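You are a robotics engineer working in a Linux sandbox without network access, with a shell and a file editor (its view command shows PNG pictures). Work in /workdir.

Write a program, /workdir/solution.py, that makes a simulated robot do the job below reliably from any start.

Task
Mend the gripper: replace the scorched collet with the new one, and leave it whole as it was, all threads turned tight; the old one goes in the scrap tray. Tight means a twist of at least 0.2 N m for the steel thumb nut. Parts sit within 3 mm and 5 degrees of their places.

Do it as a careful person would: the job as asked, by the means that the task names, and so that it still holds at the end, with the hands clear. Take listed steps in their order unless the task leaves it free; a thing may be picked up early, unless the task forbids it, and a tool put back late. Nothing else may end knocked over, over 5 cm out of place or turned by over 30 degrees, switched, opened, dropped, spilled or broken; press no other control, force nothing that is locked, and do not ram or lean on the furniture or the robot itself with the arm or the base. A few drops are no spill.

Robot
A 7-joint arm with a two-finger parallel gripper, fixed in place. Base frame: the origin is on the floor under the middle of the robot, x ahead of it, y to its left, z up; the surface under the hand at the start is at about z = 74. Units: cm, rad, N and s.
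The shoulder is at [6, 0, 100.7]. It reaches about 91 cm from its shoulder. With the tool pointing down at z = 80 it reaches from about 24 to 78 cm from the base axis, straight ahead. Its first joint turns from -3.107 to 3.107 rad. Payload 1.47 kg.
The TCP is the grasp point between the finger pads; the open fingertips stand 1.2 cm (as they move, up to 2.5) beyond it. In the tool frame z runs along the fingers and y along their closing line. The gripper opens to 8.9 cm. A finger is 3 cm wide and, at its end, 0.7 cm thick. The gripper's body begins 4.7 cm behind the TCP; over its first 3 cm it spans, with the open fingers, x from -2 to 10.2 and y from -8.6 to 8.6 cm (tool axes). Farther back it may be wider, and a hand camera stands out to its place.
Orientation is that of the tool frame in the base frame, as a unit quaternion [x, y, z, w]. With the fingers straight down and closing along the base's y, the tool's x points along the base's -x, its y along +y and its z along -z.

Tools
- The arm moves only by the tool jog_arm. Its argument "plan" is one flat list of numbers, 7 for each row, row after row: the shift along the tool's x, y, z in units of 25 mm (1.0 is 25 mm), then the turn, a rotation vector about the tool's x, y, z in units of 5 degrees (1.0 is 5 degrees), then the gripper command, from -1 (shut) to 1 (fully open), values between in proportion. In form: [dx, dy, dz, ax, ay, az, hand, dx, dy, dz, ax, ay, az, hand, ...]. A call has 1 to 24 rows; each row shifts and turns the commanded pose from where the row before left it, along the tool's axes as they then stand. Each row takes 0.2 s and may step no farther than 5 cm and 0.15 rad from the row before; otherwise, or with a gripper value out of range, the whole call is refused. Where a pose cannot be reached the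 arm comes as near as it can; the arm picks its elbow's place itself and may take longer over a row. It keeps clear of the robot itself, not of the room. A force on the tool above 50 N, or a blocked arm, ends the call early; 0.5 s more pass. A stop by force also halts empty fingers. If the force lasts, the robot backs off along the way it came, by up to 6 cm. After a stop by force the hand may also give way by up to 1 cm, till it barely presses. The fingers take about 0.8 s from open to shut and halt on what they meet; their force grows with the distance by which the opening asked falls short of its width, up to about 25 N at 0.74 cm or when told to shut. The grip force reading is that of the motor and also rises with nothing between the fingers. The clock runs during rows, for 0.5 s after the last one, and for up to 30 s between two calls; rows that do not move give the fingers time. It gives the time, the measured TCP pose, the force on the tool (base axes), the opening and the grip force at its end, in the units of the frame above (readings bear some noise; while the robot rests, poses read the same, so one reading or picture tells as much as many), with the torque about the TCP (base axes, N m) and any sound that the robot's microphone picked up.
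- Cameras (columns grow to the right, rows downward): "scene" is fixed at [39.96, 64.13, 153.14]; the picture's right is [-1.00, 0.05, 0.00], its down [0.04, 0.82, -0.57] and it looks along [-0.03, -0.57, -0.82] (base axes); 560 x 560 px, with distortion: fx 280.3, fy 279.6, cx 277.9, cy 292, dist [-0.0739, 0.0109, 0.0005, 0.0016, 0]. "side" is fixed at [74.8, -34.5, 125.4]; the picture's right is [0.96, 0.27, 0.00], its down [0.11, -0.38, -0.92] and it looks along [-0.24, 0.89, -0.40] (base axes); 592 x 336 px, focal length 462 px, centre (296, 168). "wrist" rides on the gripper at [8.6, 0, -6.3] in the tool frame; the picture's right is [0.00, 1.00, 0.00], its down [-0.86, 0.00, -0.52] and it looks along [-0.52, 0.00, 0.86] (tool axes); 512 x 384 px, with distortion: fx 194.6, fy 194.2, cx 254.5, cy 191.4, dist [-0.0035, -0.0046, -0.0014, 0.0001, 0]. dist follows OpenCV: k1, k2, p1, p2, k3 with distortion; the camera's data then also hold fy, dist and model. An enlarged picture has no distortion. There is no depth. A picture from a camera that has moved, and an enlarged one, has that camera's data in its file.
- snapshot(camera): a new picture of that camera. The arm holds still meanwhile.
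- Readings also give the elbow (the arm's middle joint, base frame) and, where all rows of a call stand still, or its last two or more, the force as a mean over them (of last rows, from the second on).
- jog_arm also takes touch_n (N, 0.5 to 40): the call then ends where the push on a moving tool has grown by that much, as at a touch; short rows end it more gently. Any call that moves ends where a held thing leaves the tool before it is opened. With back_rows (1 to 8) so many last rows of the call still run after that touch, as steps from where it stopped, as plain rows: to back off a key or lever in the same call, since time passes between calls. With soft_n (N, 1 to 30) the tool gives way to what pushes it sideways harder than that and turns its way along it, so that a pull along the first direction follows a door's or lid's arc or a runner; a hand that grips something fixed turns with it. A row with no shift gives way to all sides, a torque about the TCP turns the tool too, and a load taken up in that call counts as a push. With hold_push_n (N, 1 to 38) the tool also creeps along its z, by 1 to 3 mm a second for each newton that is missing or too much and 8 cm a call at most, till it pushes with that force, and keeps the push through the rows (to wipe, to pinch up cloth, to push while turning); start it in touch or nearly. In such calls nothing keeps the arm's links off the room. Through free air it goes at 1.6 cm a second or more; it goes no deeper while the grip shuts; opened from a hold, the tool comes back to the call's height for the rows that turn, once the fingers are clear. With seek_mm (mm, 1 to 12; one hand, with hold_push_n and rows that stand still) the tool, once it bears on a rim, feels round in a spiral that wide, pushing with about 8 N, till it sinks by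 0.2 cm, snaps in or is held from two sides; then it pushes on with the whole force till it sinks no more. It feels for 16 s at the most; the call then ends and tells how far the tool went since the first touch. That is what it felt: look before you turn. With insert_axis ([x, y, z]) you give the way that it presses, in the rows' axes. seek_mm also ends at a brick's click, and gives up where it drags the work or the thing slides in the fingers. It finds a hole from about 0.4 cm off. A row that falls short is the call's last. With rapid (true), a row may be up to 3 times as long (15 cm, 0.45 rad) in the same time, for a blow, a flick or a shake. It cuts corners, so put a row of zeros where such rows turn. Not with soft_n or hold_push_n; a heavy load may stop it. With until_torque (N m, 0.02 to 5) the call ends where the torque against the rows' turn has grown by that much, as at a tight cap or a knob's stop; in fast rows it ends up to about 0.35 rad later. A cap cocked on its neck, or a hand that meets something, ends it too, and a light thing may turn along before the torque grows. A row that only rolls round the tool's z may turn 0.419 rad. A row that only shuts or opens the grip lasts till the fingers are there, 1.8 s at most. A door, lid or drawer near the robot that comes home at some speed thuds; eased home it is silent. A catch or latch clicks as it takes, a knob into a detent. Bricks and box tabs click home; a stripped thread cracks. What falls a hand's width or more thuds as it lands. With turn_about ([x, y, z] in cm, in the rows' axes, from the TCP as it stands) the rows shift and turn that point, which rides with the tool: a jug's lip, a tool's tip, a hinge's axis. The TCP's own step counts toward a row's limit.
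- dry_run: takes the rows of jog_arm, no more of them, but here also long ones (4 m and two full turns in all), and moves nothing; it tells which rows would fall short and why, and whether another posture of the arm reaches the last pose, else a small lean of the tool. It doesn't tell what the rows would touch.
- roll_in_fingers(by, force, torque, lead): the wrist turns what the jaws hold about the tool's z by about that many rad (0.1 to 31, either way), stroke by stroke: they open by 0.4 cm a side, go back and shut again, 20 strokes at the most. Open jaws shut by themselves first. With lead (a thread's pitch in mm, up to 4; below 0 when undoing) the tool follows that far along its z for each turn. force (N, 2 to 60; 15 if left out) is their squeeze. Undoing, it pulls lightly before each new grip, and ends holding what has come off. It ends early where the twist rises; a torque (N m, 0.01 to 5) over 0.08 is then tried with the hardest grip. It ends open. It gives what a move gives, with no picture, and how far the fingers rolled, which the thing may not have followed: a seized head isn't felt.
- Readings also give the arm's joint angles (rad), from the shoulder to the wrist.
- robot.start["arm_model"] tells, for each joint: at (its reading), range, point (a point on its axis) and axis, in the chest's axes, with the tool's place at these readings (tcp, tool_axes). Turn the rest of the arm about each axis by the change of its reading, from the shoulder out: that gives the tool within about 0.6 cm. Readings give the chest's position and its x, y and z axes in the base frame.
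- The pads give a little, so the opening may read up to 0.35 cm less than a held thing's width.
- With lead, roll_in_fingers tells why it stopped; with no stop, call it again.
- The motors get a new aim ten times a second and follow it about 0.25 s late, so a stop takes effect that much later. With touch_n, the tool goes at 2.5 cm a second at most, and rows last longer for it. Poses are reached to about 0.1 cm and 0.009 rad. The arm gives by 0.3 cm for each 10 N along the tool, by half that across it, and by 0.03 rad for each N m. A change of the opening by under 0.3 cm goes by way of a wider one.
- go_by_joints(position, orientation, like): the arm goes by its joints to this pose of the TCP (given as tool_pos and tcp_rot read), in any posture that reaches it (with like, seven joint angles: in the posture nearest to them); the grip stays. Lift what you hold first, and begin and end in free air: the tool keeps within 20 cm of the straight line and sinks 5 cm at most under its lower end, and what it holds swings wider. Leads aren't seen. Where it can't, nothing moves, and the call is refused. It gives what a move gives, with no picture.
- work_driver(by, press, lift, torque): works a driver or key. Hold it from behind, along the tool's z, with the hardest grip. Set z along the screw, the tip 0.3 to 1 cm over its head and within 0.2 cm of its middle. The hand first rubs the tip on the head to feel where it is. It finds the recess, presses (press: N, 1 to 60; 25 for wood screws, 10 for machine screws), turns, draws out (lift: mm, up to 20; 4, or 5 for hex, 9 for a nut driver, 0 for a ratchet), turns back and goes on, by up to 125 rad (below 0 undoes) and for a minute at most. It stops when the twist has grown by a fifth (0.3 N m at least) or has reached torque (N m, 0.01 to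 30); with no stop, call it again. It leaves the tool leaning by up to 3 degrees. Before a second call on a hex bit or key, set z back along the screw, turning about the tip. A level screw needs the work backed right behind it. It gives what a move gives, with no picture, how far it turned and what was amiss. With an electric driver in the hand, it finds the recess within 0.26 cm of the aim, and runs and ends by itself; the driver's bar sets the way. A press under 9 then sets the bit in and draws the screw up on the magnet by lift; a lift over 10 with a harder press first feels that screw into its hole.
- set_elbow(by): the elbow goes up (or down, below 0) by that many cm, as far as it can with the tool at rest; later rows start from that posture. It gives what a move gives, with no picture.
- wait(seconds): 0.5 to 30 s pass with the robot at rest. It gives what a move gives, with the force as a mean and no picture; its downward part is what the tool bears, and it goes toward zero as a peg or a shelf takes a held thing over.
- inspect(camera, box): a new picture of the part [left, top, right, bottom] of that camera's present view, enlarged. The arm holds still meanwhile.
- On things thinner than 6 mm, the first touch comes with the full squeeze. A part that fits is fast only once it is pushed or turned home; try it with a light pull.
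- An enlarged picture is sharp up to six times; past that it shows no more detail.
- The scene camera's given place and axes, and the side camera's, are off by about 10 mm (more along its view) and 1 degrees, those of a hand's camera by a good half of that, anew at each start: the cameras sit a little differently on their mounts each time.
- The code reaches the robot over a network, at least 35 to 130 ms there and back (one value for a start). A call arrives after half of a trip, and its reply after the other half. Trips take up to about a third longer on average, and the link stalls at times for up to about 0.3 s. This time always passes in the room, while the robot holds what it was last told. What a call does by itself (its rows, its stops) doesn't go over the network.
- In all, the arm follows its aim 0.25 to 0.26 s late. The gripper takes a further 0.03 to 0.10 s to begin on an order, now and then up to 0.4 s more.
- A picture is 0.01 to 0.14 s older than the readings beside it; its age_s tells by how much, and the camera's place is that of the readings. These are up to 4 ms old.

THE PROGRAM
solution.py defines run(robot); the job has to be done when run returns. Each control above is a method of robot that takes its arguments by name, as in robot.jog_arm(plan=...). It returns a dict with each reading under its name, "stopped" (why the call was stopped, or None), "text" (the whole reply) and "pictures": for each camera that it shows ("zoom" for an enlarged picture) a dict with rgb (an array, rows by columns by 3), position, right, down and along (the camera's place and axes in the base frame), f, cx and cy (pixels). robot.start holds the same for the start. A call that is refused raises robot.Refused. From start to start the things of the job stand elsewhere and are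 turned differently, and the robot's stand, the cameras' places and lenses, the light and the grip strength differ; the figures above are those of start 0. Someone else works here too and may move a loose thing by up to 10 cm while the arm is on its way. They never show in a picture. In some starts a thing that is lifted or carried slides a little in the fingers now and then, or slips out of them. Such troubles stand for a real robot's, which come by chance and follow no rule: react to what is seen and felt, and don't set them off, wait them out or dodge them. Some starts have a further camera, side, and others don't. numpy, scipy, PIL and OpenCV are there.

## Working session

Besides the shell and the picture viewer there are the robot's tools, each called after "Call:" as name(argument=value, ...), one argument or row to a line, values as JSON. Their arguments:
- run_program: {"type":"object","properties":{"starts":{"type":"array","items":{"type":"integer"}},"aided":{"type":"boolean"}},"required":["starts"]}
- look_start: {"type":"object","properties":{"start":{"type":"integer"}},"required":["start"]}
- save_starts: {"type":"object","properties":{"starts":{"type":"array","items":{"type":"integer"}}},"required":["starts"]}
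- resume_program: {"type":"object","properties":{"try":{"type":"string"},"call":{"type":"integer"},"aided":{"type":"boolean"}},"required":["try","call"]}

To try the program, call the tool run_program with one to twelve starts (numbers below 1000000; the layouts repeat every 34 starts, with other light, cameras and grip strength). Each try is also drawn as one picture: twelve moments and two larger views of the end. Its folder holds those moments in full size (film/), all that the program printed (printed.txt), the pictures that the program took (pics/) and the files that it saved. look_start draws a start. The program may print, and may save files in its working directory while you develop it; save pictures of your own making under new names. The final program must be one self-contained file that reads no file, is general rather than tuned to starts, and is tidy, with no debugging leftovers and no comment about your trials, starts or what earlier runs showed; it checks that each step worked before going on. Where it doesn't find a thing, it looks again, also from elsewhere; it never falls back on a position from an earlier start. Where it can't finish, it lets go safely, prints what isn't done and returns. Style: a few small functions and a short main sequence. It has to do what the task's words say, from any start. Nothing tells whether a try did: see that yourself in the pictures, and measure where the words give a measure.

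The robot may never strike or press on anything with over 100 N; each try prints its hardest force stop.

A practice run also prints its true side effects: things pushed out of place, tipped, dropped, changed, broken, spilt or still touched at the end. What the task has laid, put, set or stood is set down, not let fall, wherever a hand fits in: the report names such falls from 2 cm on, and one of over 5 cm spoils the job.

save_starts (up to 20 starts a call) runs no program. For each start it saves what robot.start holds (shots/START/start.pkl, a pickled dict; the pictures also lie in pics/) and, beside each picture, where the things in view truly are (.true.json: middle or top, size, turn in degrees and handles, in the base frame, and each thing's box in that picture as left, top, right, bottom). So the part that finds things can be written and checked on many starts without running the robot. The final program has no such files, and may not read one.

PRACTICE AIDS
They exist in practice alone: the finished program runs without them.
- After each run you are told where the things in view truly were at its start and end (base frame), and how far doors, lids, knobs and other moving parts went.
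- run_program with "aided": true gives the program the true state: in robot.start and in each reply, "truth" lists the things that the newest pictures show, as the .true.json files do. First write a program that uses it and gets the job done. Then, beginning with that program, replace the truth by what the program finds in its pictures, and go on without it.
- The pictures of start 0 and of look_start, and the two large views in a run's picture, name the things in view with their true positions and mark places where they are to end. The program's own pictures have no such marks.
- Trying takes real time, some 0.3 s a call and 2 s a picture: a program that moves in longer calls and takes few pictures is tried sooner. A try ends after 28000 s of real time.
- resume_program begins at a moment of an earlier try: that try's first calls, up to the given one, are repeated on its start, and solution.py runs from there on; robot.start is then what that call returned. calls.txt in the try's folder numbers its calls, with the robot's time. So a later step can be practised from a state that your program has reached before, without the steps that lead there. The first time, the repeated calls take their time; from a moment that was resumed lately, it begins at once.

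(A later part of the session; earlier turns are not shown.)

View /workdir/w/m.png

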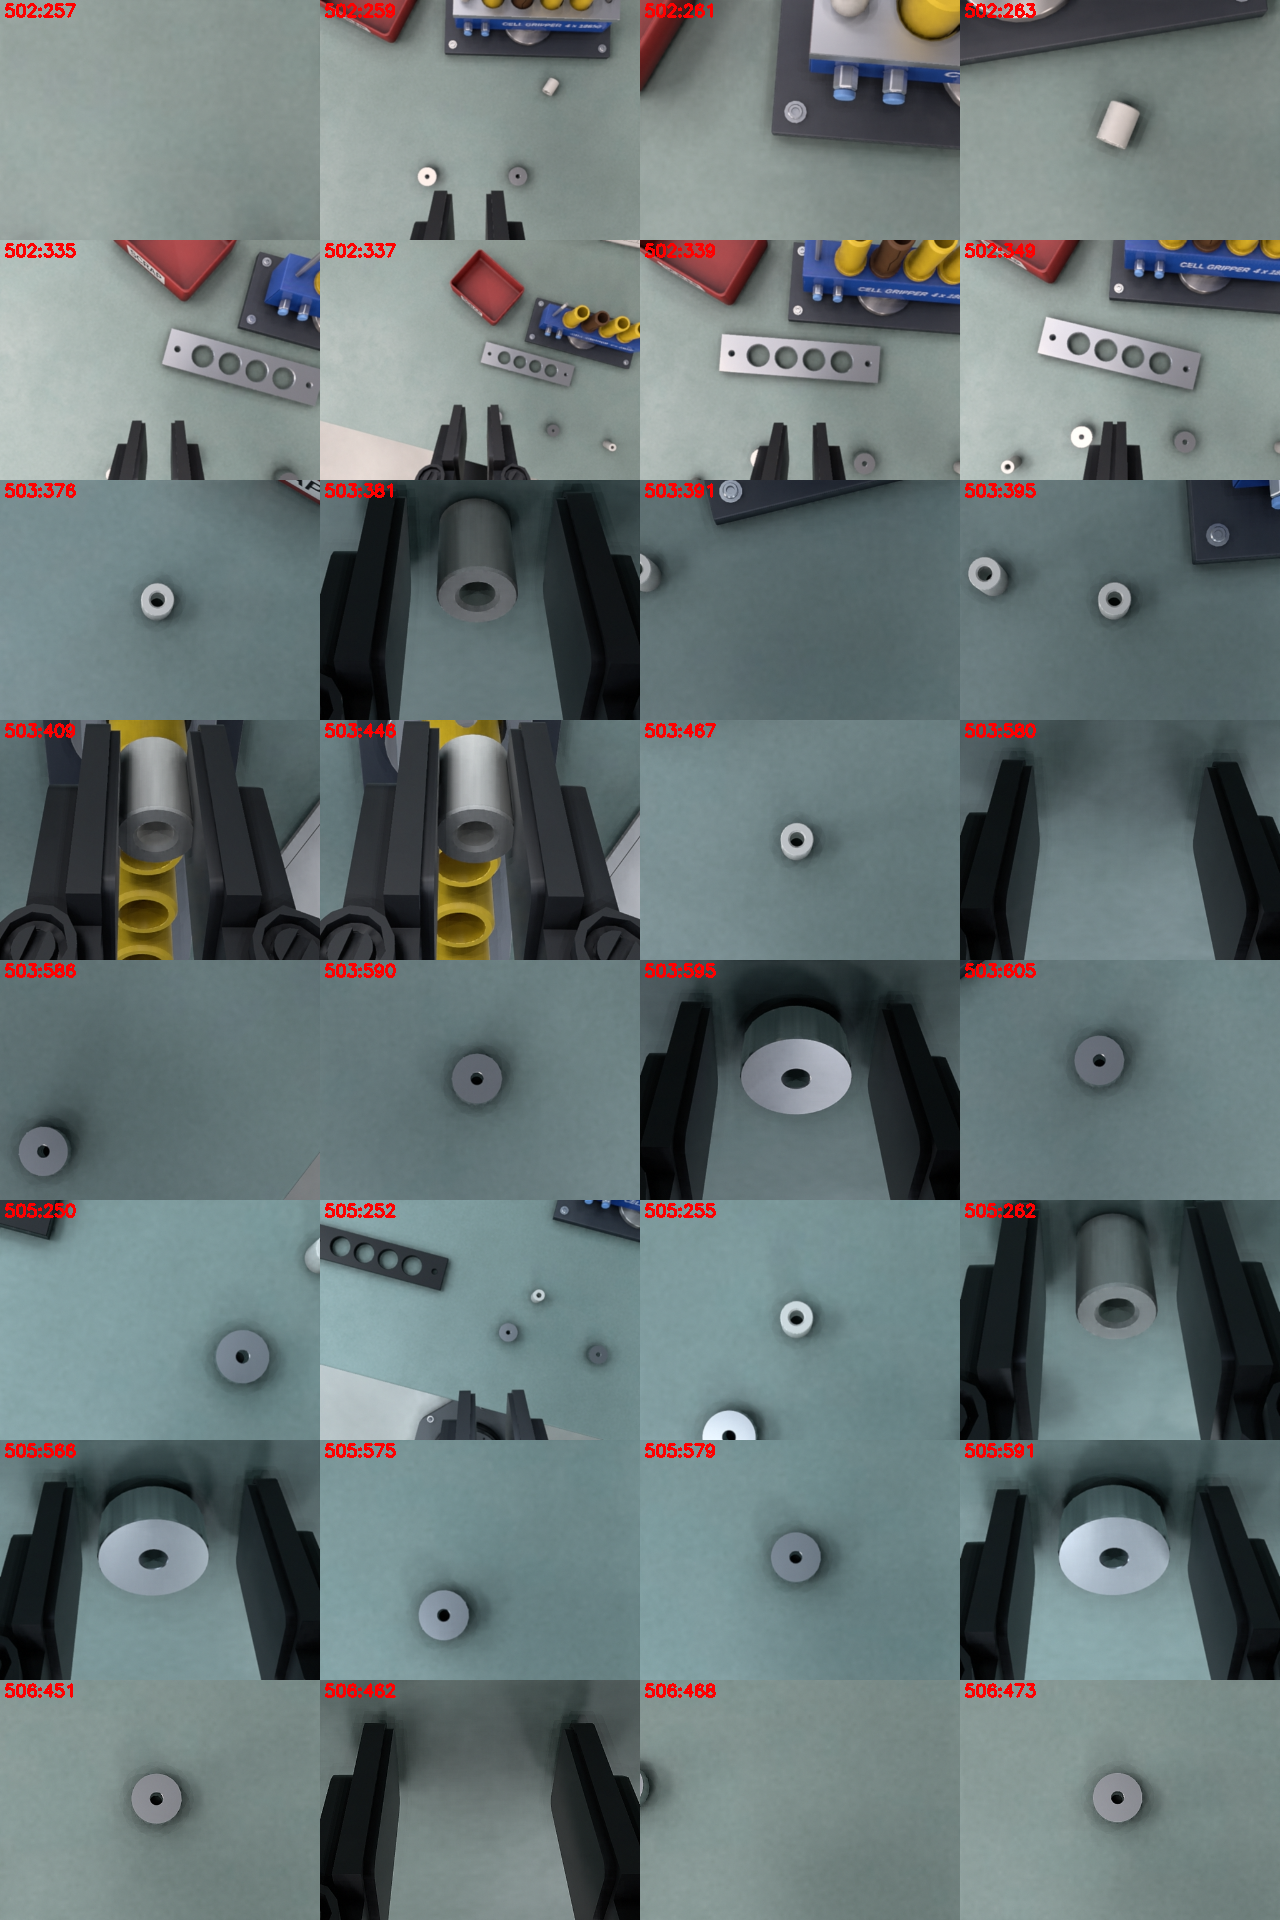

